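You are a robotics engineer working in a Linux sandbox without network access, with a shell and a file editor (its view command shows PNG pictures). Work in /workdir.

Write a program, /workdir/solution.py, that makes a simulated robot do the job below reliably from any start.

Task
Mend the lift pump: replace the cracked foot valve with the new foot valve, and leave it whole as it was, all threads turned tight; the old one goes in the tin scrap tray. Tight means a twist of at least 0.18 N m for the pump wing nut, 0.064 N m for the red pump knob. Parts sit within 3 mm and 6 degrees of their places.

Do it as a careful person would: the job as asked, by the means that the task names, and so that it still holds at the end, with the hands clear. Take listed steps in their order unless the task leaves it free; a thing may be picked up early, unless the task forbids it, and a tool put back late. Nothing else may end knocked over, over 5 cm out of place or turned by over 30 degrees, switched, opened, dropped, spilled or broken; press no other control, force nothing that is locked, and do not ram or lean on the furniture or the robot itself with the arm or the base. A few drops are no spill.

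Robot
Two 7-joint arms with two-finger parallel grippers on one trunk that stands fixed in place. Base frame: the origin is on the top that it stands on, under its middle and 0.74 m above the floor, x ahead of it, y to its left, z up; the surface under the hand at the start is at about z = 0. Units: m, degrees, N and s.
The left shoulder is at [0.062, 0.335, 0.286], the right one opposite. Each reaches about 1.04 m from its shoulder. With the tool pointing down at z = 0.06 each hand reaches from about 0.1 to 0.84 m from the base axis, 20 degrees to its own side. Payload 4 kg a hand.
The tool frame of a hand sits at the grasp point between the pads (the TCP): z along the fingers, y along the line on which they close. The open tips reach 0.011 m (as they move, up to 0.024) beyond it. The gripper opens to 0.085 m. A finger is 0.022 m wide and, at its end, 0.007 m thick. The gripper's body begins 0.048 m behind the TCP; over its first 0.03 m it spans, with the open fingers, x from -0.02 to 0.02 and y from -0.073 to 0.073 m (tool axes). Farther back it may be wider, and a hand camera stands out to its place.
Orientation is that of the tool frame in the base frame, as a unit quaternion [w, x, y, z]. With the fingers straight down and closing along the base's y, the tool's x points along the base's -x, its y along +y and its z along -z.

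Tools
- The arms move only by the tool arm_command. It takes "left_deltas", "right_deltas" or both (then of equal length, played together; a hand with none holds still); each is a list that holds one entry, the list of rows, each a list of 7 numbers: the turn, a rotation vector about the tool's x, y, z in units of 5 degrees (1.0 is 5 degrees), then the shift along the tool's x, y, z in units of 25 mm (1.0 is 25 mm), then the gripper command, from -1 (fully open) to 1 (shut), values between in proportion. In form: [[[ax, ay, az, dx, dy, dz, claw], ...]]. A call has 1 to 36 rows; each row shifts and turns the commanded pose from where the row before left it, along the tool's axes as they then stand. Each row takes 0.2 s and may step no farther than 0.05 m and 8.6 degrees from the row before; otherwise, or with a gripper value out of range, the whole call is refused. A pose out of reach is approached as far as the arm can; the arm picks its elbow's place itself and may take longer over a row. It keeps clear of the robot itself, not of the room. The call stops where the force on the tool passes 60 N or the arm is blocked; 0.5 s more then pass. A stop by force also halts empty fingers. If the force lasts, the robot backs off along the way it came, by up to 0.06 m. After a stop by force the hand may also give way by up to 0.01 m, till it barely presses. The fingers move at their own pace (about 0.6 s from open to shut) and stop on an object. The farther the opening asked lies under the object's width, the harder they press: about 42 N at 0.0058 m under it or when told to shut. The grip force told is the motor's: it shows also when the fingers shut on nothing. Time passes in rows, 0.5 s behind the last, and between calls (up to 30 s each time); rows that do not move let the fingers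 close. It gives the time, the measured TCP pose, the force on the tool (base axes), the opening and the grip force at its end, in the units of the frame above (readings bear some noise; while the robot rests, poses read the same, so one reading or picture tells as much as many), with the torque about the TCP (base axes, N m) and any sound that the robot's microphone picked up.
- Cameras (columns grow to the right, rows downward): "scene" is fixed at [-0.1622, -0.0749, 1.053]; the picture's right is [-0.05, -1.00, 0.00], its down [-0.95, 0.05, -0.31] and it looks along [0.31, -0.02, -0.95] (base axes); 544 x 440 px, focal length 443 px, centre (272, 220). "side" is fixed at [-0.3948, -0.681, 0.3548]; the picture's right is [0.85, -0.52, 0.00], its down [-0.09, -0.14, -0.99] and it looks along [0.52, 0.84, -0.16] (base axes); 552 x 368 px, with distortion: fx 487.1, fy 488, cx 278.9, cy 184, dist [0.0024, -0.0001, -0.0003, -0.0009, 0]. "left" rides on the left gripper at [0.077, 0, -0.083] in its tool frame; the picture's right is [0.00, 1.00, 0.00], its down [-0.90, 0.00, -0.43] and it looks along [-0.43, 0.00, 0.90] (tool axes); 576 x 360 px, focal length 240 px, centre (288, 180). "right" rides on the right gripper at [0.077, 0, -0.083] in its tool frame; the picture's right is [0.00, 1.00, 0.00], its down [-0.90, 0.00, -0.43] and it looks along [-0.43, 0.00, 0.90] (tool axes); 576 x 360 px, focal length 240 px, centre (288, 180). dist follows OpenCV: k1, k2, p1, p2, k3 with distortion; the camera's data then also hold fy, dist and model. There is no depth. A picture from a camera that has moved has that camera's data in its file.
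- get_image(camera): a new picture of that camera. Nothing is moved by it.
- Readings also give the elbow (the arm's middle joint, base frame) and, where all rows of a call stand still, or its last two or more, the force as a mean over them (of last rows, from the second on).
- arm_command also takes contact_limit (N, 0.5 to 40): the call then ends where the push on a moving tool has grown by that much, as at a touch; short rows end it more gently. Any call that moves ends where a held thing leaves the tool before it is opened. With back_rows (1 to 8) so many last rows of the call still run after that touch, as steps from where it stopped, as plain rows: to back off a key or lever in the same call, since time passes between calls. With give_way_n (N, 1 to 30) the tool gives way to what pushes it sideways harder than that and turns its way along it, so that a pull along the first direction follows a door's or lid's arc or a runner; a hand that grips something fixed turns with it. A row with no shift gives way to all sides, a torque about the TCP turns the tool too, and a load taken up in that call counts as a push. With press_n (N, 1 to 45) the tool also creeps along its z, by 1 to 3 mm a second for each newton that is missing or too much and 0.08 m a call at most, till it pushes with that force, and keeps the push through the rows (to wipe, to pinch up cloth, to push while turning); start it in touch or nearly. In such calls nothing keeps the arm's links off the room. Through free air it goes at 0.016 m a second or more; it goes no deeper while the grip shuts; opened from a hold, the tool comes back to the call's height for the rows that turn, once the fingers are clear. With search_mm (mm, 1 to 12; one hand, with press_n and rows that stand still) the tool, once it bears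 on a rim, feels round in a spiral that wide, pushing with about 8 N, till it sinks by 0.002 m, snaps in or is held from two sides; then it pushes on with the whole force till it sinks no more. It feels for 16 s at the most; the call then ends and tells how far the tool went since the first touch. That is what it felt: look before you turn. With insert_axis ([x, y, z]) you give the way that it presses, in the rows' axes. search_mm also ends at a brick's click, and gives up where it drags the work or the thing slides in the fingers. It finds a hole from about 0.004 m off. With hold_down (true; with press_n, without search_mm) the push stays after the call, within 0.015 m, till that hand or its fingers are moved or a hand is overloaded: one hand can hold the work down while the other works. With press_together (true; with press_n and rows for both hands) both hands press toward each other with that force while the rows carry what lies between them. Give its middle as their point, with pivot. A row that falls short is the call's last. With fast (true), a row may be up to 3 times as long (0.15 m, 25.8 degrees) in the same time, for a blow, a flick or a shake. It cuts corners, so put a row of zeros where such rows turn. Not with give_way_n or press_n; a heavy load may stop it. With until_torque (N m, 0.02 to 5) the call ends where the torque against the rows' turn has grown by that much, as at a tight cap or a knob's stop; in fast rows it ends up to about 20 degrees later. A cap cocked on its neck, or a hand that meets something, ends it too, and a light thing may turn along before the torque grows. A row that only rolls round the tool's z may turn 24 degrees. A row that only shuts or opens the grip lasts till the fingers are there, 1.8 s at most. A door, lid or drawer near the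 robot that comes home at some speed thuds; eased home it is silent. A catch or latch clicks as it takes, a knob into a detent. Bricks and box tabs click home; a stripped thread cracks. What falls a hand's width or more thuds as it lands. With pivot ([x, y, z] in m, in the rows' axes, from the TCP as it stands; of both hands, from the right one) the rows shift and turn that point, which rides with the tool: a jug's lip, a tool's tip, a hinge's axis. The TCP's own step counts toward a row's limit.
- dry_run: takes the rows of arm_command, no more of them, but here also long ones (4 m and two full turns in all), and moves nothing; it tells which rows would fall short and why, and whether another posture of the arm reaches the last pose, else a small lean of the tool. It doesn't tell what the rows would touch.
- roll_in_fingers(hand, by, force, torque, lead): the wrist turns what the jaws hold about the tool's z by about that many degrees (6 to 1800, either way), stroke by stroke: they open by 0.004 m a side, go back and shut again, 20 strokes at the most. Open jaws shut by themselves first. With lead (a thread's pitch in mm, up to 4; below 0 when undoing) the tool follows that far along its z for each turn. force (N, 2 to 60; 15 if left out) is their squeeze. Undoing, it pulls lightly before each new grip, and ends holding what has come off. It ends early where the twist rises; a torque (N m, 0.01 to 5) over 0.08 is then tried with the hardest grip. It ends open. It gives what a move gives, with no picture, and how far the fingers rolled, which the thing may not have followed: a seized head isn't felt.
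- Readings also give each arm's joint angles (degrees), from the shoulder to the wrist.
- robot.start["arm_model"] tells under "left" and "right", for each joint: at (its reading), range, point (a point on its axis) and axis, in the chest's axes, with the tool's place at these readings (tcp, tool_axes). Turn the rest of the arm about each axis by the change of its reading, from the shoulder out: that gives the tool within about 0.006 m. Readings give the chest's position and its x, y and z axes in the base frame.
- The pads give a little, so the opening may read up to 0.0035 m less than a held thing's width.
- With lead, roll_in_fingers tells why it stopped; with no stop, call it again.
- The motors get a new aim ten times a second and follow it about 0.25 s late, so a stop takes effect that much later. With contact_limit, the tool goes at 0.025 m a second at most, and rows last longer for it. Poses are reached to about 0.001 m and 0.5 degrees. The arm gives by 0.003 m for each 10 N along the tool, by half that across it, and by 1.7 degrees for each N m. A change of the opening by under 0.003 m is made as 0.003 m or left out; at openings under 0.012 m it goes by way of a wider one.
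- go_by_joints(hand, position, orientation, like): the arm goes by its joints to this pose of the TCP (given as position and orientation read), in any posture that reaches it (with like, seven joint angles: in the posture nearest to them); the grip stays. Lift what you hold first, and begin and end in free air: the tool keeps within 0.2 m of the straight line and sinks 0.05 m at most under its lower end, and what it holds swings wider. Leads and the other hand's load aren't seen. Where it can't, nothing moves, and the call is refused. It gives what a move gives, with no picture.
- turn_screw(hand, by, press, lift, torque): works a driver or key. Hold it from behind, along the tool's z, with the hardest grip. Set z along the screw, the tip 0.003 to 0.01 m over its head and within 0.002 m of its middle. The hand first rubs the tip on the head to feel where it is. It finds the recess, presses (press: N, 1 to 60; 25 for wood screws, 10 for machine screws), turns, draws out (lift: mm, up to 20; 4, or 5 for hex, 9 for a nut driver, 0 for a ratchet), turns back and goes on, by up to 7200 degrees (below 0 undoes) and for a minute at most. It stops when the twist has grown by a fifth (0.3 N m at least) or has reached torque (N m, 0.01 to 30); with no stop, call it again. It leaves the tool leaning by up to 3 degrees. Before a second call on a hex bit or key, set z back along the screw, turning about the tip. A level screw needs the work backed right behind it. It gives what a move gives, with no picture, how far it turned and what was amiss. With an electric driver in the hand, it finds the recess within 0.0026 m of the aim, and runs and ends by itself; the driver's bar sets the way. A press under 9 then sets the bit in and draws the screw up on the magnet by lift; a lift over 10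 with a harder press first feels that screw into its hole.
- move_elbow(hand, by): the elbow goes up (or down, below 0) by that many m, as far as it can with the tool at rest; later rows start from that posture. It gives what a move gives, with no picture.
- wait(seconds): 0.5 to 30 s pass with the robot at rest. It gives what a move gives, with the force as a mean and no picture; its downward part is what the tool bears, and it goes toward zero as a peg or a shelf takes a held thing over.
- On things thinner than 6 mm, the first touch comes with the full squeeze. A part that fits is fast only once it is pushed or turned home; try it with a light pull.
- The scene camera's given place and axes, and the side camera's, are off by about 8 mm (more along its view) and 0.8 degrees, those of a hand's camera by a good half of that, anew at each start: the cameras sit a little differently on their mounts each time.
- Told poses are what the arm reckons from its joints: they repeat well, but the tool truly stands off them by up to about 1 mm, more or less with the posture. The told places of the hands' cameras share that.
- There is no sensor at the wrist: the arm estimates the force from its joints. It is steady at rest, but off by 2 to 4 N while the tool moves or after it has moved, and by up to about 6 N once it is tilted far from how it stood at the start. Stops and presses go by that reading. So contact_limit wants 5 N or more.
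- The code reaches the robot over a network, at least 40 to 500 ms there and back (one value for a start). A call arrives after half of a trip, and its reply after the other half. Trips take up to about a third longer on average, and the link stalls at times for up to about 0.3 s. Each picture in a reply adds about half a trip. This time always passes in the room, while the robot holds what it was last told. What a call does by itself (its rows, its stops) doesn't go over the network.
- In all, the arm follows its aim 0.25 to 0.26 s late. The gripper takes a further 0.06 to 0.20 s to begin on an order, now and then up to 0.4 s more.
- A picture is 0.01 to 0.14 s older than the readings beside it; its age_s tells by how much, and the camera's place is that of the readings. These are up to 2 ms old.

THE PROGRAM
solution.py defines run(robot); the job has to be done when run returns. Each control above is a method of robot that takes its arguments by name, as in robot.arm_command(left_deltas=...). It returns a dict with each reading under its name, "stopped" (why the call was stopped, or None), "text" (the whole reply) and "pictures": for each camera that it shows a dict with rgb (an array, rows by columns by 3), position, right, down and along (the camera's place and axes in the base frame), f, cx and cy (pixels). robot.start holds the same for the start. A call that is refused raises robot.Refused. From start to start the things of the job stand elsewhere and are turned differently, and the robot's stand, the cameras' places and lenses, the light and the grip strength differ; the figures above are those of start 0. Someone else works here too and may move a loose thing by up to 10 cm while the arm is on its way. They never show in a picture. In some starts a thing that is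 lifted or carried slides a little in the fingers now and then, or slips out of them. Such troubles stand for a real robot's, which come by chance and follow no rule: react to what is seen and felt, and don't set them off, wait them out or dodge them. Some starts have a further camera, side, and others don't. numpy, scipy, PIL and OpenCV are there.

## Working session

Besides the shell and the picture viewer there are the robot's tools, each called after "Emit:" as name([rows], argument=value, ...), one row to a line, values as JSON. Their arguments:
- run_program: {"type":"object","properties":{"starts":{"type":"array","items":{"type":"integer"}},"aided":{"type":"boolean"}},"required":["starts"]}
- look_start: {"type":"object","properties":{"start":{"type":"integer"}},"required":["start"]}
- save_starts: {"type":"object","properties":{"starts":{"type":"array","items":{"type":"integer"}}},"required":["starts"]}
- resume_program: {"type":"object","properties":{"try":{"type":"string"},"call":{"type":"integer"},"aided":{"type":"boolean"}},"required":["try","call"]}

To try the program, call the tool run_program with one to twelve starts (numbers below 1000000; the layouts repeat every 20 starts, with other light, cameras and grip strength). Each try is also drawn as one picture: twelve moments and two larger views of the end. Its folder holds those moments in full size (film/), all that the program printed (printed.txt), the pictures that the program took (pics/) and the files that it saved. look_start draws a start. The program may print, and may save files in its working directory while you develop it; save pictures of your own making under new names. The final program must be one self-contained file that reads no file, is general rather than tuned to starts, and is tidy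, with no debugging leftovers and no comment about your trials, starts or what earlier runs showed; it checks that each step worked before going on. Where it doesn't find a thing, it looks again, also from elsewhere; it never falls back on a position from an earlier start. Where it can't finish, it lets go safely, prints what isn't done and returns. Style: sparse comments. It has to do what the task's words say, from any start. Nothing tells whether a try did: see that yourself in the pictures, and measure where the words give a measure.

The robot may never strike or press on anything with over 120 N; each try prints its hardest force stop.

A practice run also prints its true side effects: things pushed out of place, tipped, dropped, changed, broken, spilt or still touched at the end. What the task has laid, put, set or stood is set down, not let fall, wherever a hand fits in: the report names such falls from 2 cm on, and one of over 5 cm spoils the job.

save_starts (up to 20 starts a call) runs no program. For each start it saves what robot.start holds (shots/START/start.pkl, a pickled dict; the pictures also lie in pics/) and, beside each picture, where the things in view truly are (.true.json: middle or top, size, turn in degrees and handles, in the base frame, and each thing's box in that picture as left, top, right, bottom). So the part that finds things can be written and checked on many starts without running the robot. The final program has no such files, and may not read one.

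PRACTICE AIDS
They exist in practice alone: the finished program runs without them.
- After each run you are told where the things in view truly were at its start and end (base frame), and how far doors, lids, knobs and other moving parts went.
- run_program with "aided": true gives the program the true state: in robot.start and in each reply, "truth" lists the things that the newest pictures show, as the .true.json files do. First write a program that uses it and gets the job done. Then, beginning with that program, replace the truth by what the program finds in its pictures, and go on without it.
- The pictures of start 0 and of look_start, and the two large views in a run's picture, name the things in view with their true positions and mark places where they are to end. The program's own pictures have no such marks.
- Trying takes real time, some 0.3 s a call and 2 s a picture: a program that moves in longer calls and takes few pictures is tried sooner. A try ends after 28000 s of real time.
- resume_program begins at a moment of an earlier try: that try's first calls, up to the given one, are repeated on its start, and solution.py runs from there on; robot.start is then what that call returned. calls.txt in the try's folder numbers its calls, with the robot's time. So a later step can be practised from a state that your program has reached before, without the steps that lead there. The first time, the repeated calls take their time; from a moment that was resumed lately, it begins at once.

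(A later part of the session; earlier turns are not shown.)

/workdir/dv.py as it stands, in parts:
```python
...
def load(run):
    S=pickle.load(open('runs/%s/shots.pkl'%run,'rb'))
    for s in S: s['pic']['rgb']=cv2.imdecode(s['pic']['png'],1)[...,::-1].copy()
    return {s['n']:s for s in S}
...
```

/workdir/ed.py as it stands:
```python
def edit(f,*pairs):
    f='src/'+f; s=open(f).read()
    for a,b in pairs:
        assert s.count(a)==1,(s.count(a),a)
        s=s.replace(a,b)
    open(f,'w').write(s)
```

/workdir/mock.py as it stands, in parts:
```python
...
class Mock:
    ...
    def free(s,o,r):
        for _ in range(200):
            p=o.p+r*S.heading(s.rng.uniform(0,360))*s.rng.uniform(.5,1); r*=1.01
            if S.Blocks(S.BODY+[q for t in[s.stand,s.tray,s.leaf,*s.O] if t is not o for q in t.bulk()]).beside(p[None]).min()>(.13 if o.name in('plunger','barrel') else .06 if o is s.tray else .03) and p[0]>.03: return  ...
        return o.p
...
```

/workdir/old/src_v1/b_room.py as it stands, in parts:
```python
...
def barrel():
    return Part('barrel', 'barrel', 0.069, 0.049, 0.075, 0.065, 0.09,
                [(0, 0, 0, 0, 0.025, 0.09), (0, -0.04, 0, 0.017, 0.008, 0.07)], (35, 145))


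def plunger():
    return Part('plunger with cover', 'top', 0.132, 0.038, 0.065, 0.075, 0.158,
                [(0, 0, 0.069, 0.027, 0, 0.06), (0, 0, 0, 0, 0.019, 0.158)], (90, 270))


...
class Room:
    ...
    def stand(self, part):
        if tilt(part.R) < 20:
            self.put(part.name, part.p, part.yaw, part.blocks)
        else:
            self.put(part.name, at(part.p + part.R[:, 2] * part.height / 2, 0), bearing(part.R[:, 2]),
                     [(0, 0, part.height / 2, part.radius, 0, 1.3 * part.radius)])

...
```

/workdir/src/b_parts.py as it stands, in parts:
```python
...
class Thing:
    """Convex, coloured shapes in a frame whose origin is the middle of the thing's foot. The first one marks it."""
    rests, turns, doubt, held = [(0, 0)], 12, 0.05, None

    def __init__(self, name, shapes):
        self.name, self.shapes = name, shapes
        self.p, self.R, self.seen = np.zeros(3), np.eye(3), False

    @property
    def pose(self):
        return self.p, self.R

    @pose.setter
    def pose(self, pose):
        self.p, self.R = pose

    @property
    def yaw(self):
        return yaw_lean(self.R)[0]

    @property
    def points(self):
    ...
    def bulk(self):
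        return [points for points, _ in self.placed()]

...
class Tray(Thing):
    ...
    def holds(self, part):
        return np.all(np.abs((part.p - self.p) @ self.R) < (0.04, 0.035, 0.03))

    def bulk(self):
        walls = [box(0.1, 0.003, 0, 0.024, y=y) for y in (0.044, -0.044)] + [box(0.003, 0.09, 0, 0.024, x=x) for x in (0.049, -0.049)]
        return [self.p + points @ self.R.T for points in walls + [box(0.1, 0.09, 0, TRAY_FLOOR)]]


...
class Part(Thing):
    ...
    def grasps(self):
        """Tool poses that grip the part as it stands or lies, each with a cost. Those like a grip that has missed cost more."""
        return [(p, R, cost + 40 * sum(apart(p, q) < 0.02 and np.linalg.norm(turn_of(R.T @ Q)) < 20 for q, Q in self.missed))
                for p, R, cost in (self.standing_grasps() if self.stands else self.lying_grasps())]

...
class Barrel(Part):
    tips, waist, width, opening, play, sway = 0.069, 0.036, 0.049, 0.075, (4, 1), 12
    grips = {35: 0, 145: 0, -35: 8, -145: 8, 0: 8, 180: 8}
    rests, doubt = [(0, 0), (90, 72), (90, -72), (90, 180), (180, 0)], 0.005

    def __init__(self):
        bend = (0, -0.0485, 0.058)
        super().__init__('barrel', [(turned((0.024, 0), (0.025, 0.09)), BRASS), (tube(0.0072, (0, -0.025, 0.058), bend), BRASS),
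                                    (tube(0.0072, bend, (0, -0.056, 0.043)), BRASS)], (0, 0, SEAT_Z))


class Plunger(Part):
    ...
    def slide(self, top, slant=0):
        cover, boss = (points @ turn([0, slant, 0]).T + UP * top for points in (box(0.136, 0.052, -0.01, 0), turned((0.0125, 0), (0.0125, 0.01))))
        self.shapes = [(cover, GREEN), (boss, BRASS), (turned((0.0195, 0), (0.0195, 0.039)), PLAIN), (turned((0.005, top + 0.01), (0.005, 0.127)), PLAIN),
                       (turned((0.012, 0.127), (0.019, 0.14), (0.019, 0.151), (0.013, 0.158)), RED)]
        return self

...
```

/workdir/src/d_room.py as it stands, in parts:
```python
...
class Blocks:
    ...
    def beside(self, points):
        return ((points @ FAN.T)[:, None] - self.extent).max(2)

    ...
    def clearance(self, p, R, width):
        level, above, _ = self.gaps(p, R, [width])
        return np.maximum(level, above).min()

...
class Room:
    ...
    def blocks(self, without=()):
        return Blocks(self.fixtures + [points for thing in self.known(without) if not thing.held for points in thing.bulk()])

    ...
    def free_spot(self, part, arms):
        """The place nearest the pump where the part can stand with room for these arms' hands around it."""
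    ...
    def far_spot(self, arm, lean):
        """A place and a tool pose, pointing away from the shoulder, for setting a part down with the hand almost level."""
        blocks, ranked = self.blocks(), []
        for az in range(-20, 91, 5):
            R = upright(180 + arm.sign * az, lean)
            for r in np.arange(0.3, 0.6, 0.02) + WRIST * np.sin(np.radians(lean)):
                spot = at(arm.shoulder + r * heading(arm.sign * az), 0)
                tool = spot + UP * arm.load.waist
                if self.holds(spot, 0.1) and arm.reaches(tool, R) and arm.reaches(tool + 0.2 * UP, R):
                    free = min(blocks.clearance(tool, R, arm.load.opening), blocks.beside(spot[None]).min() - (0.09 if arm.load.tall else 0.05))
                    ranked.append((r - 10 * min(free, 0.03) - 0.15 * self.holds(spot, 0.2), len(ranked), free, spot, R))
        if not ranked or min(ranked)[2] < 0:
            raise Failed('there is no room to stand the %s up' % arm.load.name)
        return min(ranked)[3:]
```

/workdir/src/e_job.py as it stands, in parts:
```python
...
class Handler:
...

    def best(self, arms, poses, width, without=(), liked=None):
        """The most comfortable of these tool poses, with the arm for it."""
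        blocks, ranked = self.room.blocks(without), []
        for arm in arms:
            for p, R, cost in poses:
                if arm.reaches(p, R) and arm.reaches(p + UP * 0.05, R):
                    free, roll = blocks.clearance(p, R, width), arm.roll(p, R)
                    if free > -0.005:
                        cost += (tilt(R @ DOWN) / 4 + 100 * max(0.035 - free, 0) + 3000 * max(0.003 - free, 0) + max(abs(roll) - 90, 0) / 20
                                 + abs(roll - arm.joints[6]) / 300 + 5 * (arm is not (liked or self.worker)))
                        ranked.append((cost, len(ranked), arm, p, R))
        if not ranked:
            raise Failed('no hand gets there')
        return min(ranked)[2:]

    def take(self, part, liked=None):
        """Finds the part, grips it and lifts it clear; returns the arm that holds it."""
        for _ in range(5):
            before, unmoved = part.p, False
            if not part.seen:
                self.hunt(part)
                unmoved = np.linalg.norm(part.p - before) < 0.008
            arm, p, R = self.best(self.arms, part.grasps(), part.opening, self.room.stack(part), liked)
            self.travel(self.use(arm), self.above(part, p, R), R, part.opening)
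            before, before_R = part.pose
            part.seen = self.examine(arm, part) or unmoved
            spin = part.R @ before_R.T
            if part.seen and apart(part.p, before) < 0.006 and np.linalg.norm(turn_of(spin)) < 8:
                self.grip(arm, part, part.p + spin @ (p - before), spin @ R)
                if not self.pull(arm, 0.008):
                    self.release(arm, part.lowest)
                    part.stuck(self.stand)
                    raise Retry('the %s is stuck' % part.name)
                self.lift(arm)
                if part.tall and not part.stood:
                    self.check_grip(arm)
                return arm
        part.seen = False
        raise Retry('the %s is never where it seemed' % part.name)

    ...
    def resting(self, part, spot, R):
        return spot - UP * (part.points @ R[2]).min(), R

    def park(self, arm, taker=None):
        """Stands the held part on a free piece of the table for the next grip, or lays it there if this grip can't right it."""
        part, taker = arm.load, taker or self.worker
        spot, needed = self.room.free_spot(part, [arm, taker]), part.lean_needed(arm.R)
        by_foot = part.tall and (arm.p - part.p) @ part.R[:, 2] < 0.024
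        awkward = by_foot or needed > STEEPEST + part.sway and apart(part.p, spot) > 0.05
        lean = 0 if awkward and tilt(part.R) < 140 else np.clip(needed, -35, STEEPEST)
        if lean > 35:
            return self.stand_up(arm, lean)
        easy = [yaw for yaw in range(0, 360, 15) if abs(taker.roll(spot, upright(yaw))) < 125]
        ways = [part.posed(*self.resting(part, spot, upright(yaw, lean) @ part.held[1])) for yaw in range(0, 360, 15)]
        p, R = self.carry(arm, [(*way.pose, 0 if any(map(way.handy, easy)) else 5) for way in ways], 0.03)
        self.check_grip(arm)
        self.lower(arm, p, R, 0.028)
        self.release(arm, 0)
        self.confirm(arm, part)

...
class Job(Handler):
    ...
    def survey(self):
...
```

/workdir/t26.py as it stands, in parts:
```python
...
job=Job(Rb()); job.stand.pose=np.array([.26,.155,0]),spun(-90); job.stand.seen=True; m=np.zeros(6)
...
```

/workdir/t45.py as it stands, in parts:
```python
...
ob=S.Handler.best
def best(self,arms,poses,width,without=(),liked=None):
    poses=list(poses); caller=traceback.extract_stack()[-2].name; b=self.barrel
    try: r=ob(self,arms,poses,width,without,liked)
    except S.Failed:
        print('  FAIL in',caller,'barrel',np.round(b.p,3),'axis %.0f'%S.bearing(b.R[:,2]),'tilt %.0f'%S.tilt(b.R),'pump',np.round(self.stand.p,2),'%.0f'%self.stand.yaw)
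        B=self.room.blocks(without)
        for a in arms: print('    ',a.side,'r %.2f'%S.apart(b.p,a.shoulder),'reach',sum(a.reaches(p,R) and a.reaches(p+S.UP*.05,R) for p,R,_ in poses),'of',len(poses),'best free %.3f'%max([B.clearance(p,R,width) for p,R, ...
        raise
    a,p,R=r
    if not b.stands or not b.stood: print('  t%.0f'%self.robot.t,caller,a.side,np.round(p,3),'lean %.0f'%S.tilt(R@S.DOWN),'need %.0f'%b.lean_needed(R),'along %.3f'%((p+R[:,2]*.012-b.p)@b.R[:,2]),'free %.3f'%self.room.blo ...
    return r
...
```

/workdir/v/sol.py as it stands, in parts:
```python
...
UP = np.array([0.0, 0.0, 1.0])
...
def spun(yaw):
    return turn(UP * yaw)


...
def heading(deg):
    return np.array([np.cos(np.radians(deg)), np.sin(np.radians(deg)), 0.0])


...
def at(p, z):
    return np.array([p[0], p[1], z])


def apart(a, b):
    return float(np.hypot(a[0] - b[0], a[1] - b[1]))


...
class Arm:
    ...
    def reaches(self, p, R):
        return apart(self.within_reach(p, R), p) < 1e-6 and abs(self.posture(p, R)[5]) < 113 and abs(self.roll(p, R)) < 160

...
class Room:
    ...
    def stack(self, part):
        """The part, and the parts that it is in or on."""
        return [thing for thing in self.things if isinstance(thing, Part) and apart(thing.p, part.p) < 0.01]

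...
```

```bash
cd /workdir && export OMP_NUM_THREADS=1 OPENBLAS_NUM_THREADS=1 && python3 - <<'E'
from ed import edit
edit('b_parts.py',('(4, 1), 12','(4, 1), 15'),
('''    @property
    def hover(self):''','''    @property
    def middle(self):
        return self.p + self.R[:, 2] * self.height / 2

    @property
    def hover(self):'''))
edit('e_job.py',('''        return spot - UP * (part.points @ R[2]).min(), R''','''        return spot - at(R[:, 2] * part.height / 2, (part.points @ R[2]).min()), R'''),
('and apart(part.p, spot) > 0.05','and apart(part.middle, spot) > 0.04'))
edit('d_room.py',('''                    free = min(blocks.clearance(tool, R, arm.load.opening), blocks.beside(spot[None]).min() - (0.09 if arm.load.tall else 0.05))
''','''                    free = min(blocks.beside(spot[None]).min() - (0.09 if arm.load.tall else 0.05),
                               *[blocks.clearance(tool - back * R[:, 2], R, arm.load.opening) for back in (0, arm.load.hover)])
'''))
E
cat > t46.py <<'E'
"""how often is there no grip for a fallen part close to things?"""
import sys, mock, numpy as np, cv2
S=mock.S
def one(n):
    cv2.setNumThreads(1); m=mock.Mock(n); job=S.Job(m); job.survey(); rng=np.random.default_rng(n); out=[]
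    for part in (*job.nuts,job.plunger):
        part.undone=None; part.p=job.room.free_spot(part,[job.worker]); part.R=S.spun(rng.uniform(0,360))
    job.plunger.slide(.049); job.barrel.p=job.room.free_spot(job.barrel,[job.worker])
    for part,ways in ((job.barrel,job.barrel.ways()[1:3]),(job.plunger,job.plunger.ways()[1:]),(job.new,job.new.ways()[1:2]),(job.nuts[0],job.nuts[0].ways()[1:])):
        keep=part.pose,part.shapes; B=job.room.blocks([part]); k=0
        while k<25:
            w=ways[rng.integers(len(ways))]; R=S.spun(rng.uniform(0,360))@w.R; part.shapes=w.shapes
            part.pose=job.resting(part,S.at(job.stand.p+rng.uniform(-.22,.22,3),0),R)
            pts=np.vstack([q for q in part.bulk()]); pts=np.vstack([pts,(pts+pts[::-1])/2,part.middle]); d=B.beside(pts).min()
            if not(0<d<.03) or not job.room.holds(part.middle): continue
            k+=1; fr=[(B.clearance(p,R,part.opening),c) for p,R,c in part.grasps() if any(a.reaches(p,R) and a.reaches(p+S.UP*.05,R) for a in job.arms)]
            out.append((part.name[:5],max(fr+[(-1,0)])[0],d))
        part.pose,part.shapes=keep
    return out
if __name__=='__main__':
    from multiprocessing import Pool
    with Pool(2) as P: R=sum(P.map(one,range(int(sys.argv[1])),1),[])
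    for key in sorted({r[0] for r in R}):
        a=np.array([r[1] for r in R if r[0]==key]); print(key,len(a),{t:round(float((a<t/1e3).mean()),3) for t in(3,0,-5,-8,-12,-16,-500)})
E
time python3 t46.py 12
```

```text
barre 300 {3: 0.05, 0: 0.04, -5: 0.023, -8: 0.02, -12: 0.01, -16: 0.007, -500: 0.0}
first 300 {3: 0.127, 0: 0.047, -5: 0.027, -8: 0.007, -12: 0.0, -16: 0.0, -500: 0.0}
new v 300 {3: 0.15, 0: 0.1, -5: 0.027, -8: 0.003, -12: 0.0, -16: 0.0, -500: 0.0}
plung 300 {3: 0.02, 0: 0.007, -5: 0.003, -8: 0.0, -12: 0.0, -16: 0.0, -500: 0.0}
real	1m26.643s
user	2m39.951s
sys	0m4.490s
```

```bash
cd /workdir && export OMP_NUM_THREADS=1 OPENBLAS_NUM_THREADS=1 && python3 - <<'E'
from ed import edit
edit('e_job.py',('def best(self, arms, poses, width, without=(), liked=None):','def best(self, arms, poses, width, without=(), liked=None, brush=0.005):'),
('if free > -0.005:','if free > -brush:'),
('self.room.stack(part), liked)','self.room.stack(part), liked, brush=0.015)'))
E
sed -i 's/def best(self,arms,poses,width,without=(),liked=None):/def best(self,arms,poses,width,without=(),liked=None,**k):/; s/r=ob(self,arms,poses,width,without,liked)/r=ob(self,arms,poses,width,without,liked,**k)/' t45.py
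python3 - <<'E'
s=open('/workdir/mock.py').read()
s=s.replace("""        for _ in range(200):
            p=o.p+r*S.heading(s.rng.uniform(0,360))*s.rng.uniform(.5,1); r*=1.01""","""        for i in range(400):
            p=o.p+r*S.heading(s.rng.uniform(0,360))*s.rng.uniform(.5,1); r*=1.003
            if not S.Room(s.stand,[]).holds(p,.05) or abs(((p-s.stand.p)@s.stand.R)[1])>.3 or np.linalg.norm(p[:2])>.75: continue""")
s=s.replace(">(.13 if o.name in('plunger','barrel') else",">(.13 if o.name=='plunger' else .1 if o.name=='barrel' else")
open('/workdir/mock.py','w').write(s)
E
time python3 t45.py "range(24)" B
```

```text
1 ['drop barrel 89'] t199 
Trying again: the barrel slipped out
  t177 take right [ 0.373 -0.213  0.036] lean 25 need 65 along 0.036 free 0.022
Stopped, as there is no room to stand the barrel up. 
0 ['drop barrel 89'] t211 
Trying again: the barrel slipped out
  t174 take left [ 0.157 -0.104  0.067] lean 0 need 90 along 0.079 free 0.007
  NOTE hit l old t187 ['attempt', 'take_off', 'take', 'pull', 'go', 'follow'] hold ['barrel']
  t189 carry left [0.36  0.251 0.037] lean 0 need 89 along -0.323 free 0.039

3 [] t168 

2 ['drop barrel 89'] t273 
Trying again: the barrel slipped out
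  t204 take right [ 0.258 -0.243  0.036] lean 25 need 65 along 0.036 free 0.041

4 ['drop barrel 89'] t225 
Trying again: the barrel slipped out
  t177 take right [0.344 0.018 0.037] lean 12 need 78 along 0.036 free 0.002
  NOTE hit r pump t189 ['attempt', 'take_off', 'take', 'pull', 'go', 'follow'] hold ['barrel']

5 ['drop barrel 89'] t234 
Trying again: the barrel slipped out
  t201 take left [ 0.193 -0.253  0.037] lean 0 need 90 along 0.036 free -0.001
  t212 carry left [ 0.327 -0.002  0.037] lean 0 need 90 along -0.248 free 0.004

6 ['drop barrel 89'] t248 
Trying again: the barrel slipped out
  t179 take right [0.345 0.147 0.036] lean 25 need 65 along 0.036 free 0.008
  NOTE hit r scrap tray t190 ['attempt', 'take_off', 'take', 'pull', 'go', 'follow'] hold ['barrel']

7 ['drop barrel 89'] t220 
Trying again: the barrel slipped out
  t176 take left [0.614 0.18  0.036] lean 12 need 78 along 0.036 free 0.018

8 ['drop barrel 89'] t226 
Trying again: the barrel slipped out
  t177 take right [ 0.376 -0.084  0.036] lean 12 need 78 along 0.036 free 0.003

9 ['drop barrel 89'] t236 
Trying again: the barrel slipped out
  t178 take left [ 0.288 -0.283  0.037] lean 0 need 90 along 0.036 free 0.048
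  t214 carry left [ 0.311 -0.167  0.037] lean 0 need 90 along -0.081 free 0.038

11 ['drop barrel 89'] t251 
Trying again: the barrel slipped out
Stopped, as the barrel is nowhere to be seen. 
10 ['drop barrel 89'] t210 
Trying again: the barrel slipped out
  t172 take right [ 0.212 -0.095  0.037] lean 0 need 90 along 0.036 free 0.023

12 ['drop barrel 89'] t246 
Trying again: the barrel slipped out
  t178 take right [ 0.287 -0.071  0.054] lean 25 need 65 along 0.036 free 0.015

13 ['drop barrel 89'] t210 
Trying again: the barrel slipped out
  t177 take right [ 0.277 -0.014  0.037] lean 0 need -90 along 0.011 free -0.002
  t188 carry right [ 0.36  -0.399  0.037] lean 0 need 92 along 0.047 free 0.079

14 ['drop barrel 89'] t247 
Trying again: the barrel slipped out
  t178 take right [ 0.357 -0.241  0.036] lean 25 need 65 along 0.036 free 0.036

15 ['drop barrel 89'] t222 
Trying again: the barrel slipped out
  t180 take right [ 0.509 -0.215  0.036] lean 25 need 65 along 0.036 free 0.086

16 ['drop barrel 89'] t227 
Trying again: the barrel slipped out
  t175 take right [0.22  0.111 0.066] lean 25 need 65 along 0.036 free 0.013

17 ['drop barrel 89'] t248 
Trying again: the barrel slipped out
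  t179 take right [0.379 0.183 0.036] lean 25 need 65 along 0.036 free 0.015

18 ['drop barrel 89'] t244 
Trying again: the barrel slipped out
  t176 take right [0.389 0.17  0.037] lean 12 need 78 along 0.036 free 0.014

19 ['drop barrel 89'] t222 
Trying again: the barrel slipped out
  t178 take right [ 0.433 -0.004  0.037] lean 12 need 78 along 0.036 free 0.004

20 ['drop barrel 89'] t247 
Trying again: the barrel slipped out
  t176 take left [0.413 0.22  0.036] lean 25 need 65 along 0.036 free 0.019

21 ['drop barrel 89'] t244 
Trying again: the barrel slipped out
  t176 take left [ 0.295 -0.072  0.036] lean 25 need 65 along 0.036 free 0.003

22 ['drop barrel 89'] t252 
Trying again: the barrel slipped out
  t205 take left [ 0.224 -0.204  0.037] lean 12 need 78 along 0.036 free 0.009

23 ['drop barrel 89'] t228 
Trying again: the barrel slipped out
  t178 take left [ 0.354 -0.048  0.037] lean 12 need 78 along 0.036 free 0.018

real	2m48.853s
user	5m16.954s
sys	0m8.663s
```

```bash
cd /workdir && python3 - <<'E'
import pickle,numpy as np
s=pickle.load(open('shots/0/start.pkl','rb'))
for side in ('left','right'):
    m=s['arm_model'][side]
    print(side,type(m), m.keys() if isinstance(m,dict) else len(m))
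    for j in (m['joints'] if isinstance(m,dict) else m): print('  ',j)
    if isinstance(m,dict): print({k:v for k,v in m.items() if k!='joints'})
E
```

```text
left <class 'dict'> dict_keys(['at', 'range', 'point', 'axis', 'slides', 'tcp', 'tool_axes'])Traceback (most recent call last):
  File "<stdin>", line 6, in <module>
KeyError: 'joints'
```

```bash
cd /workdir && cmp solution.py old/final_046.py && echo same && wc -l solution.py src/*.py && diff -r src old/src_046 | head -300
```

```text
same
  1519 solution.py
   207 src/a_base.py
   272 src/b_parts.py
   264 src/c_eyes.py
   134 src/d_room.py
   653 src/e_job.py
   170 src/z_dev.py
  3219 total
diff -r src/b_parts.py old/src_046/b_parts.py
120,122c120,121
<     Standing, it is gripped across `width` with the fingertips at the height `tips`; lying, at its `waist`, or at an end to get it out of a corner.
<     `grips` are the tool's headings on it, with a cost each. `play` tells by how many degrees it is seen to tilt and to turn in the fingers,
<     `sway` from what tilt it rights itself.
---
>     Standing, it is gripped across `width` with the fingertips at the height `tips`; lying, at its `waist`, or at its foot to get it out of a corner.
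>     `grips` are the tool's headings on it, with a cost each. `play` tells by how many degrees it is seen to tilt and to turn in the fingers.
124d122
<     sway = 30
139,146d136
<     def height(self):
<         return self.points[:, 2].max()
< 
<     @property
<     def middle(self):
<         return self.p + self.R[:, 2] * self.height / 2
< 
<     @property
149c139
<         return max(self.height - self.tips + 0.025, 0.05)
---
>         return max(self.points[:, 2].max() - self.tips + 0.025, 0.05)
168c158
<         return twin.bulk() + [p + TIP * R[:, 2] + turned((0.04, 0), (0.04, 0.011 - self.height))] * (self.tall and tilt(twin.R) > 20)
---
>         return twin.bulk() + [p + TIP * R[:, 2] + turned((0.04, 0), (0.04, -self.waist))] * (self.tall and tilt(twin.R) > 20)
194,195c184,185
<         axis, end = self.R[:, 2], min(self.height - self.waist, 0.011)
<         places = [(end, 0)] if tilt(self.R) > 140 else [(self.waist, 0)] + [(end, 40), (self.height - end, 40)] * self.tall
---
>         axis, foot = self.R[:, 2], self.points[:, 2].max() - self.waist
>         places = [(foot, 0)] if tilt(self.R) > 140 else [(self.waist, 0), (foot, 40)] if self.tall else [(self.waist, 0)]
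236c226
<     tips, waist, width, opening, play, sway = 0.069, 0.036, 0.049, 0.075, (4, 1), 15
---
>     tips, waist, width, opening, play = 0.069, 0.08, 0.049, 0.075, (4, 1)
diff -r src/d_room.py old/src_046/d_room.py
129,131c129,130
<                     free = min(blocks.beside(spot[None]).min() - (0.09 if arm.load.tall else 0.05),
<                                *[blocks.clearance(tool - back * R[:, 2], R, arm.load.opening) for back in (0, arm.load.hover)])
<                     ranked.append((r - 10 * min(free, 0.03) - 0.15 * self.holds(spot, 0.2), len(ranked), free, spot, R))
---
>                     free = min(blocks.clearance(tool, R, arm.load.opening), blocks.beside(spot[None]).min() - (0.09 if arm.load.tall else 0.05))
>                     ranked.append((r - 10 * min(free, 0.03), len(ranked), free, spot, R))
diff -r src/e_job.py old/src_046/e_job.py
144c144
<     def best(self, arms, poses, width, without=(), liked=None, brush=0.005):
---
>     def best(self, arms, poses, width, without=(), liked=None):
151c151
<                     if free > -brush:
---
>                     if free > -0.005:
166c166
<             arm, p, R = self.best(self.arms, part.grasps(), part.opening, self.room.stack(part), liked, brush=0.015)
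---
>             arm, p, R = self.best(self.arms, part.grasps(), part.opening, self.room.stack(part), liked)
251c251
<         arm.go(arm.aim + part.hover * (UP if tilt(arm.R @ DOWN) < 40 else -arm.R[:, 2]))
---
>         arm.go(arm.aim + UP * part.hover)
255c255
<         return spot - at(R[:, 2] * part.height / 2, (part.points @ R[2]).min()), R
---
>         return spot - UP * (part.points @ R[2]).min(), R
261,262c261,262
<         by_foot = part.tall and (arm.p - part.p) @ part.R[:, 2] < 0.024
<         awkward = by_foot or needed > STEEPEST + part.sway and apart(part.middle, spot) > 0.04
---
>         by_foot = part.tall and np.linalg.norm(arm.p - part.p) < 0.04
>         awkward = by_foot or needed > STEEPEST + 30 and apart(part.p, spot) > 0.05
```

```bash
cd /workdir && cat src/a_base.py src/b_parts.py
```

```text
"""Mends the lift pump: strips it, swaps the foot valve, and builds it up again with its wing nuts tight."""
import copy
import re
from itertools import chain, islice, product

import cv2
import numpy as np
from scipy.spatial.transform import Rotation

UP = np.array([0.0, 0.0, 1.0])
DOWN = np.diag([-1.0, 1.0, -1.0])
OPEN, TIP = 0.085, 0.024
UPPER, FORE, WRIST = 0.4208, 0.3143, 0.3095
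NEAR, FAR = 0.25, 0.718
SHORT = 'the arm falls short'


class Failed(Exception):
    """A step that cannot be done."""


class Retry(Failed):
    """A step that went wrong and can be begun again."""


def turn(vector):
    return Rotation.from_rotvec(np.radians(vector)).as_matrix()


def turn_of(R):
    return np.degrees(Rotation.from_matrix(R).as_rotvec())


def spun(yaw):
    return turn(UP * yaw)


def upright(yaw, lean=0.0):
    return spun(yaw) @ DOWN @ turn([0, lean, 0])


def heading(deg):
    return np.array([np.cos(np.radians(deg)), np.sin(np.radians(deg)), 0.0])


def bearing(v):
    return float(np.degrees(np.arctan2(v[1], v[0])))


def wrap(deg, span=360.0):
    return (deg + span / 2) % span - span / 2


def at(p, z):
    return np.array([p[0], p[1], z])


def apart(a, b):
    return float(np.hypot(a[0] - b[0], a[1] - b[1]))


def angle_of(cosine):
    return float(np.degrees(np.arccos(np.clip(cosine, -1, 1))))


def tilt(R):
    return angle_of(R[2, 2])


def yaw_lean(R):
    """Splits an orientation into a turn about the vertical and a following lean."""
    axis = np.cross(UP, R[:, 2])
    lean = axis / max(np.linalg.norm(axis), 1e-9) * tilt(R)
    return bearing((turn(-lean) @ R)[:, 0]), lean


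def nearest_on(a, b, p):
    return a + (b - a) * np.clip((p - a) @ (b - a) / max((b - a) @ (b - a), 1e-12), 0, 1)


class Arm:
    """One arm. `aim` is the commanded pose, from which rows are reckoned; `p` and `R` are the measured one."""

    def __init__(self, robot, side):
        self.robot, self.side = robot, side
        self.sign = 1 if side == 'right' else -1
        self.shoulder = np.array([0.062, -0.335 * self.sign, 0.286])
        self.width, self.load, self.folded, self.calibrated = OPEN, None, False, False
        self.note(robot.start)
        self.aim, self.aim_R, self.free_moves, self.rows_done = self.p, self.R, 0, 0

    def note(self, reply):
        w, x, y, z = reply[self.side + '_orientation']
        self.p, self.R = np.array(reply[self.side + '_position'], float), Rotation.from_quat([x, y, z, w]).as_matrix()
        self.force, self.gap, self.joints, self.elbow = (reply[self.side + key] for key in ('_wrist_force', '_finger_gap', '_joint angles', '_elbow'))
        if self.load:
            self.load.pose = self.load.pose_in(self.p, self.R)
        return reply['stopped']

    @property
    def yaw(self):
        return yaw_lean(self.R @ DOWN)[0]

    def roll(self, p, R):
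        """The last joint's angle at this pose, with the elbow straight up."""
        return wrap(180 + self.sign * (yaw_lean(R @ DOWN)[0] - bearing(p - self.shoulder)))

    def posture(self, p, R):
        """The joint angles for this pose with the elbow straight up."""
        wrist = p - WRIST * R[:, 2] - self.shoulder
        far, out = np.linalg.norm(wrist), heading(bearing(wrist))
        upper = angle_of(wrist[2] / far) - angle_of((UPPER**2 + far**2 - FORE**2) / (2 * UPPER * far))
        elbow = 180 - angle_of((UPPER**2 + FORE**2 - far**2) / (2 * UPPER * FORE))
        axis = np.cross(UP, out)
        forearm = turn(axis * (upper + elbow)) @ UP
        bend = np.copysign(angle_of(forearm @ R[:, 2]), np.cross(forearm, R[:, 2]) @ axis)
        return [self.sign * bearing(out), upper, 0, elbow, 0, bend, self.roll(p, R)]

    def within_reach(self, p, R):
        """The nearest place at this height, on the line from the shoulder, that the arm gets to."""
        wrist = p - WRIST * R[:, 2] - self.shoulder
        level = np.hypot(*wrist[:2])
        return p + heading(bearing(wrist)) * (np.clip(level, NEAR, np.sqrt(max(FAR**2 - wrist[2]**2, NEAR**2))) - level)

    def reaches(self, p, R):
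        return apart(self.within_reach(p, R), p) < 1e-6 and abs(self.posture(p, R)[5]) < 113 and abs(self.roll(p, R)) < 160

    def rows(self, stops, step):
        """Rows through the stops (place, orientation, opening), each with the pose that it aims at."""
        p, R, out = self.aim, self.aim_R, []
        for goal, goal_R, width in stops:
            p0, R0, spin = p, R, turn_of(R.T @ goal_R)
            n = max(1, int(np.ceil(max(np.linalg.norm(goal - p) / step, np.linalg.norm(spin) / 8.3) - 0.01)))
            for k in range(1, n + 1):
                shift = np.round(R.T @ (p0 + (goal - p0) * k / n - p), 4)
                twist = np.round(turn_of(R.T @ R0 @ turn(spin * k / n)), 1)
                p, R = p + R @ shift, R @ turn(twist)
                out.append(([*map(float, twist / 5), *map(float, shift / 0.025), float(1 - 2 * width / OPEN)], p, R, width))
        return out

    def follow(self, stops, step=0.045, rehearse=False, lag=0.012, **options):
        """Moves through the stops; returns why the move was cut short, or None."""
        rows = self.rows(stops, step)
        for first in range(0, len(rows), 36):
            part = rows[first:first + 36]
            deltas = {self.side + '_deltas': [[row[0] for row in part]]}
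            if rehearse and self.side + ' hand would fall short' in self.robot.dry_run(**deltas):
                return SHORT
            why = self.note(self.robot.arm_command(**deltas, **options))
            last = re.search(r'row (\d+)', why or '')
            n = min(int(last.group(1)), len(part)) if last else len(part)
            line = [self.aim] + [row[1] for row in part]
            _, self.aim, self.aim_R, self.width = part[n - 1]
            self.rows_done = first + n
            if why and "on the row's line" in why:
                near = [nearest_on(line[i - 1], line[i], self.p) for i in range(max(1, n - 3), n + 1)]
                self.aim, self.free_moves = min(near, key=lambda q: np.linalg.norm(q - self.p)), 0
            elif why or 'press_n' in options:
                self.aim, self.aim_R, self.free_moves = self.p, self.R, 0
            elif np.linalg.norm(self.p - self.aim) > lag:
                self.aim, self.aim_R, self.free_moves, why = self.p, self.R, 0, SHORT
            self.mind_load(why)
            if why:
                return why
        return None

    def mind_load(self, why):
        if self.load and (self.gap < 0.002 or 'left the tool' in (why or '')):
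            part, self.load = self.load, None
            part.held, part.seen = None, False
            raise Retry('the %s slipped out' % part.name)

    def go(self, p=None, R=None, width=None, **options):
        return self.follow([(self.aim if p is None else p, self.aim_R if R is None else R,
                             self.width if width is None else width)], **options)

    def settle(self):
        """In free air: draws the reckoned aim toward the measured pose, and keeps the elbow up."""
        self.free_moves += 1
        gain = max(1 / self.free_moves, 0.2)
        self.aim, self.aim_R = self.aim + gain * (self.p - self.aim), turn(gain * turn_of(self.R @ self.aim_R.T)) @ self.aim_R
        sag = self.shoulder[2] + UPPER * np.cos(np.radians(self.posture(self.p, self.R)[1])) - self.elbow[2]
        if sag > 0.04:
            self.mind_load(self.note(self.robot.move_elbow(hand=self.side, by=float(sag))))

    def swing(self, p, R):
        x, y, z, w = map(float, Rotation.from_matrix(R).as_quat())
        why = self.note(self.robot.go_by_joints(hand=self.side, position=[*map(float, p)], orientation=[w, x, y, z],
                                                like=[*map(float, self.posture(p, R))]))
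        self.aim, self.aim_R, self.free_moves = (self.p, self.R, 0) if why else (p, R, 4)
        self.mind_load(why)
        if why:
            raise Retry('the arm was stopped: ' + why)

    # The arm folds and unfolds straight ahead of its shoulder, so that the elbow never swings out sideways.
    @property
    def ready(self):
        return at(self.shoulder + [0.33, 0, 0], 0.40), upright(180)

    def fold(self):
        R = upright(180, 65)
        self.swing(at(self.shoulder + [0.14, 0, 0], 0.74) + WRIST * R[:, 2], R)
        self.folded = True

    def unfold(self):
        self.swing(*self.ready)
        self.folded = False


# Sizes of the pump; its frame has x along the studs and the spout towards -y.
STUD, STUD_TOP, SEAT_Z, RIM_Z, COVER_Z, PISTON_Z = 0.056, 0.150, 0.030, 0.037, 0.142, 0.052
PITCH, THREAD = 0.001, 6 * 360
TRAY_FLOOR = 0.004
GREEN, RED, BRASS, BLACK, PLAIN = range(5)


def box(length, width, low, high, x=0.0, y=0.0):
    return np.array([(x + a * length / 2, y + b * width / 2, z) for a in (-1, 1) for b in (-1, 1) for z in (low, high)])


def turned(*rings, x=0.0, y=0.0):
    return np.array([radius * heading(a) + (x, y, z) for radius, z in rings for a in range(0, 360, 18)])


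def tube(radius, *ends):
    ring = turned((radius, 0))[::2]
    return np.vstack([ring[:, order] + end for end in ends for order in ([0, 1, 2], [0, 2, 1], [2, 0, 1])])


def centre_of(points):
    return (points.min(0) + points.max(0)) / 2


class Thing:
    """Convex, coloured shapes in a frame whose origin is the middle of the thing's foot. The first one marks it."""
    rests, turns, doubt, held = [(0, 0)], 12, 0.05, None

    def __init__(self, name, shapes):
        self.name, self.shapes = name, shapes
        self.p, self.R, self.seen = np.zeros(3), np.eye(3), False

    @property
    def pose(self):
        return self.p, self.R

    @pose.setter
    def pose(self, pose):
        self.p, self.R = pose

    @property
    def yaw(self):
        return yaw_lean(self.R)[0]

    @property
    def points(self):
        return np.vstack([points for points, _ in self.shapes])

    @property
    def mark(self):
        return self.p + self.R @ centre_of(self.shapes[0][0])

    @property
    def lowest(self):
        return self.p[2] + (self.points @ self.R[2]).min()

    def placed(self, pose=None):
        p, R = pose or self.pose
        return [(p + points @ R.T, colour) for points, colour in self.shapes]

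    def bulk(self):
        return [points for points, _ in self.placed()]

    def posed(self, p, R):
        twin = copy.copy(self)
        twin.pose = p, R
        return twin

    def ways(self):
        """Copies of the thing in each of the ways that it can rest."""
        return [self.posed(self.p, turn([lying, 0, 0]) @ spun(rolled)) for lying, rolled in self.rests]


class Stand(Thing):
    def __init__(self):
        studs = [(turned((radius, low), (radius, high), x=x), PLAIN) for x in (STUD, -STUD)
                 for radius, low, high in ((0.006, SEAT_Z, 0.132), (0.003, 0.132, STUD_TOP))]
        super().__init__('pump', [(box(0.143, 0.071, 0.018, SEAT_Z), GREEN), (box(0.197, 0.118, 0, 0.015), RED), *studs])


class Tray(Thing):
    def __init__(self):
        super().__init__('scrap tray', [])

    def holds(self, part):
        return np.all(np.abs((part.p - self.p) @ self.R) < (0.04, 0.035, 0.03))

    def bulk(self):
        walls = [box(0.1, 0.003, 0, 0.024, y=y) for y in (0.044, -0.044)] + [box(0.003, 0.09, 0, 0.024, x=x) for x in (0.049, -0.049)]
        return [self.p + points @ self.R.T for points in walls + [box(0.1, 0.09, 0, TRAY_FLOOR)]]


class Leaflet(Thing):
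    """The leaning sheet, known by the places of its coloured drawings."""
    turns = 24

    def __init__(self):
        drawings = [(63, 139, -136, -102, GREEN), (49, 59, -148, -90, RED), (143, 153, -148, -90, RED), (59, 143, -99, -90, RED),
                    (59, 143, -148, -140, RED), (144, 162, -41, -24, RED), (49, 153, -164, -163, PLAIN)]
        super().__init__('leaflet', [(self.patch(*edges), colour) for *edges, colour in drawings])

    @staticmethod
    def patch(left, right, low, high):
        return np.array([(u, 0.589 * v, 132.5 + 0.808 * v) for u in (left, right) for v in (low, high)]) / 1000

    def bulk(self):
        strips = [self.patch(-210, 210, v, v + 41) for v in range(-164, 164, 41)]
        return [self.p + np.vstack([points, points * (1, 1, 0)]) @ self.R.T for points in strips]


LEANS = (0, 4, -4, 10, -10, 18, -18, 26, -26, 34, -34)
STEEPEST = 65


class Part(Thing):
    """A loose part whose place on the pump is `home`.

    Standing, it is gripped across `width` with the fingertips at the height `tips`; lying, at its `waist`, or at an end to get it out of a corner.
    `grips` are the tool's headings on it, with a cost each. `play` tells by how many degrees it is seen to tilt and to turn in the fingers,
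    `sway` from what tilt it rights itself.
    """
    sway = 30

    def __init__(self, name, shapes, home):
        super().__init__(name, shapes)
        self.home, self.stood, self.missed = np.array(home, float), True, []

    @property
    def stands(self):
        return tilt(self.R) < 8

    @property
    def tall(self):
        return self.tips > 0.05

    @property
    def height(self):
        return self.points[:, 2].max()

    @property
    def middle(self):
        return self.p + self.R[:, 2] * self.height / 2

    @property
    def hover(self):
        """How far above its grip the fingers are clear of it."""
        return max(self.height - self.tips + 0.025, 0.05)

    def handy(self, yaw):
        """Whether a tool with this heading has one of the grips in which the part can be fitted."""
        return any(abs(wrap(yaw - self.yaw - grip)) < 10 for grip, cost in self.grips.items() if not cost)

    def at_home(self, stand):
        return self.posed(stand.p + stand.R @ self.home, stand.R)

    def stuck(self, stand):
        self.seen = False

    def pose_in(self, p, R):
        offset, rotation = self.held
        return p + R @ offset, R @ rotation

    def bulk_in(self, p, R):
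        """Its bulk in a tool at this pose. A tall part that is held aslant may swing down."""
        twin = self.posed(*self.pose_in(p, R))
        return twin.bulk() + [p + TIP * R[:, 2] + turned((0.04, 0), (0.04, 0.011 - self.height))] * (self.tall and tilt(twin.R) > 20)

    def swung(self, pivot, by):
        return self.posed(pivot + turn(by) @ (self.p - pivot), turn(by) @ self.R)

    def tool_for(self, p, R):
        """The tool pose that brings the held part to this pose."""
        offset, rotation = self.held
        return p - R @ rotation.T @ offset, R @ rotation.T

    def lean_needed(self, R):
        """The tool's lean that stands the part up if it is gripped with this orientation."""
        x, _, z = R.T @ self.R[:, 2]
        return (np.degrees(np.arctan2(x, -z)) + 150) % 360 - 150

    def grasps(self):
        """Tool poses that grip the part as it stands or lies, each with a cost. Those like a grip that has missed cost more."""
        return [(p, R, cost + 40 * sum(apart(p, q) < 0.02 and np.linalg.norm(turn_of(R.T @ Q)) < 20 for q, Q in self.missed))
                for p, R, cost in (self.standing_grasps() if self.stands else self.lying_grasps())]

    def standing_grasps(self):
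        for (yaw, cost), lean in product(self.grips.items(), LEANS):
            R = upright(self.yaw + yaw, lean)
            yield self.p + UP * (self.tips + 0.009 * abs(np.sin(np.radians(lean)))) - TIP * R[:, 2], R, cost

    def lying_grasps(self):
        axis, end = self.R[:, 2], min(self.height - self.waist, 0.011)
        places = [(end, 0)] if tilt(self.R) > 140 else [(self.waist, 0)] + [(end, 40), (self.height - end, 40)] * self.tall
        skews = (0, 10, -10) if self.tall else (0, 10, -10, 22, -22, 34, -34, 45, -45)
        floor = RIM_Z if isinstance(self, Valve) and SEAT_Z - 0.005 < self.lowest < RIM_Z else self.lowest
        for (along, cost), side, skew, lean in product(places, (180, 0), skews, (0, 12, -12, 25, -25, 36, -36)):
            R = upright(bearing(axis) + side + skew, lean)
            tips = self.p + axis * along + R[:, 2] * self.width / 4
            tips[2] = max(tips[2], floor + 0.0015 + 0.011 * abs(np.sin(np.radians(lean))))
            left = 0 if cost else max(self.lean_needed(R) - STEEPEST, -25 - self.lean_needed(R), 0)
            yield tips - TIP * R[:, 2], R, cost + left / 2 + max(left - 25, 0) + max(abs(skew) / 2, abs(skew) - 5)


class Nut(Part):
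    tips, waist, width, play = 0.003, 0.0145, 0.0147, (0, 8)
    grips = {0: 0, 180: 0, 20: 5, -20: 5, 160: 5, -160: 5}
    rests = [(0, 0), (90, 0), (117, 0)]

    def __init__(self, name, x):
        outline = (7.5, 3.2), (17, 8.6), (19, 16), (17.8, 21.5), (10.3, 21.5), (7.5, 10.7)
        wing = np.array([(r, y, z) for r, z in outline for y in (-1.6, 1.6)]) / 1000
        super().__init__(name, [(turned((0.0076, 0), (0.0076, 0.011)), BRASS), (wing, BRASS), (wing * (-1, 1, 1), BRASS)], (x, 0, COVER_Z))
        self.undone = 0.0  # degrees up its thread; None when it is off

    @property
    def opening(self):
        return 0.034 if self.stands else 0.056

    def stuck(self, stand):
        self.seen = apart(self.p, self.at_home(stand).p) < 0.004
        self.undone = THREAD - 70 if self.seen else None


class Valve(Part):
    tips, waist, width, opening, play = 0.008, 0.0175, 0.018, 0.045, (0, 0)
    grips = dict.fromkeys(range(0, 360, 15), 0)
    rests = [(0, 0), (112, 0), (180, 0)]

    def __init__(self, name, colour):
        super().__init__(name, [(turned((0.009, 0), (0.009, 0.022)), colour), (turned((0.0157, 0), (0.0157, 0.0045)), colour)], (0, 0, SEAT_Z))


class Barrel(Part):
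    tips, waist, width, opening, play, sway = 0.069, 0.036, 0.049, 0.075, (4, 1), 15
    grips = {35: 0, 145: 0, -35: 8, -145: 8, 0: 8, 180: 8}
    rests, doubt = [(0, 0), (90, 72), (90, -72), (90, 180), (180, 0)], 0.005

    def __init__(self):
        bend = (0, -0.0485, 0.058)
        super().__init__('barrel', [(turned((0.024, 0), (0.025, 0.09)), BRASS), (tube(0.0072, (0, -0.025, 0.058), bend), BRASS),
                                    (tube(0.0072, bend, (0, -0.056, 0.043)), BRASS)], (0, 0, SEAT_Z))


class Plunger(Part):
    """The plunger with its knob, and the cover that slides on its rod."""
    tips, waist, width, opening, play = 0.132, 0.146, 0.038, 0.065, (4, 3)
    grips = {90: 0, 270: 0, 45: 4, 135: 4, 225: 4, 315: 4}
    HANGING, FITTED = 0.049, COVER_Z - PISTON_Z

    def __init__(self):
        super().__init__('plunger', [], (0, 0, PISTON_Z))
        self.slide(self.HANGING)

    def slide(self, top, slant=0):
        cover, boss = (points @ turn([0, slant, 0]).T + UP * top for points in (box(0.136, 0.052, -0.01, 0), turned((0.0125, 0), (0.0125, 0.01))))
        self.shapes = [(cover, GREEN), (boss, BRASS), (turned((0.0195, 0), (0.0195, 0.039)), PLAIN), (turned((0.005, top + 0.01), (0.005, 0.127)), PLAIN),
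                       (turned((0.012, 0.127), (0.019, 0.14), (0.019, 0.151), (0.013, 0.158)), RED)]
        return self

    def at_home(self, stand):
        return super().at_home(stand).slide(self.FITTED)

    def swung(self, pivot, by):
        twin = super().swung(pivot, by)
        return twin.slide(self.HANGING) if tilt(twin.R) < 75 else twin

    def ways(self):
        """It stands, leans on an end of the cover, or lies with the cover anywhere on the rod."""
        lying = [self.posed(self.p, turn([90, 0, 0])).slide(top) for top in np.linspace(self.HANGING, 0.117, 7)]
        return [self.posed(self.p, turn([0, lean, 0])).slide(self.HANGING) for lean in (0, 43)] + lying
```

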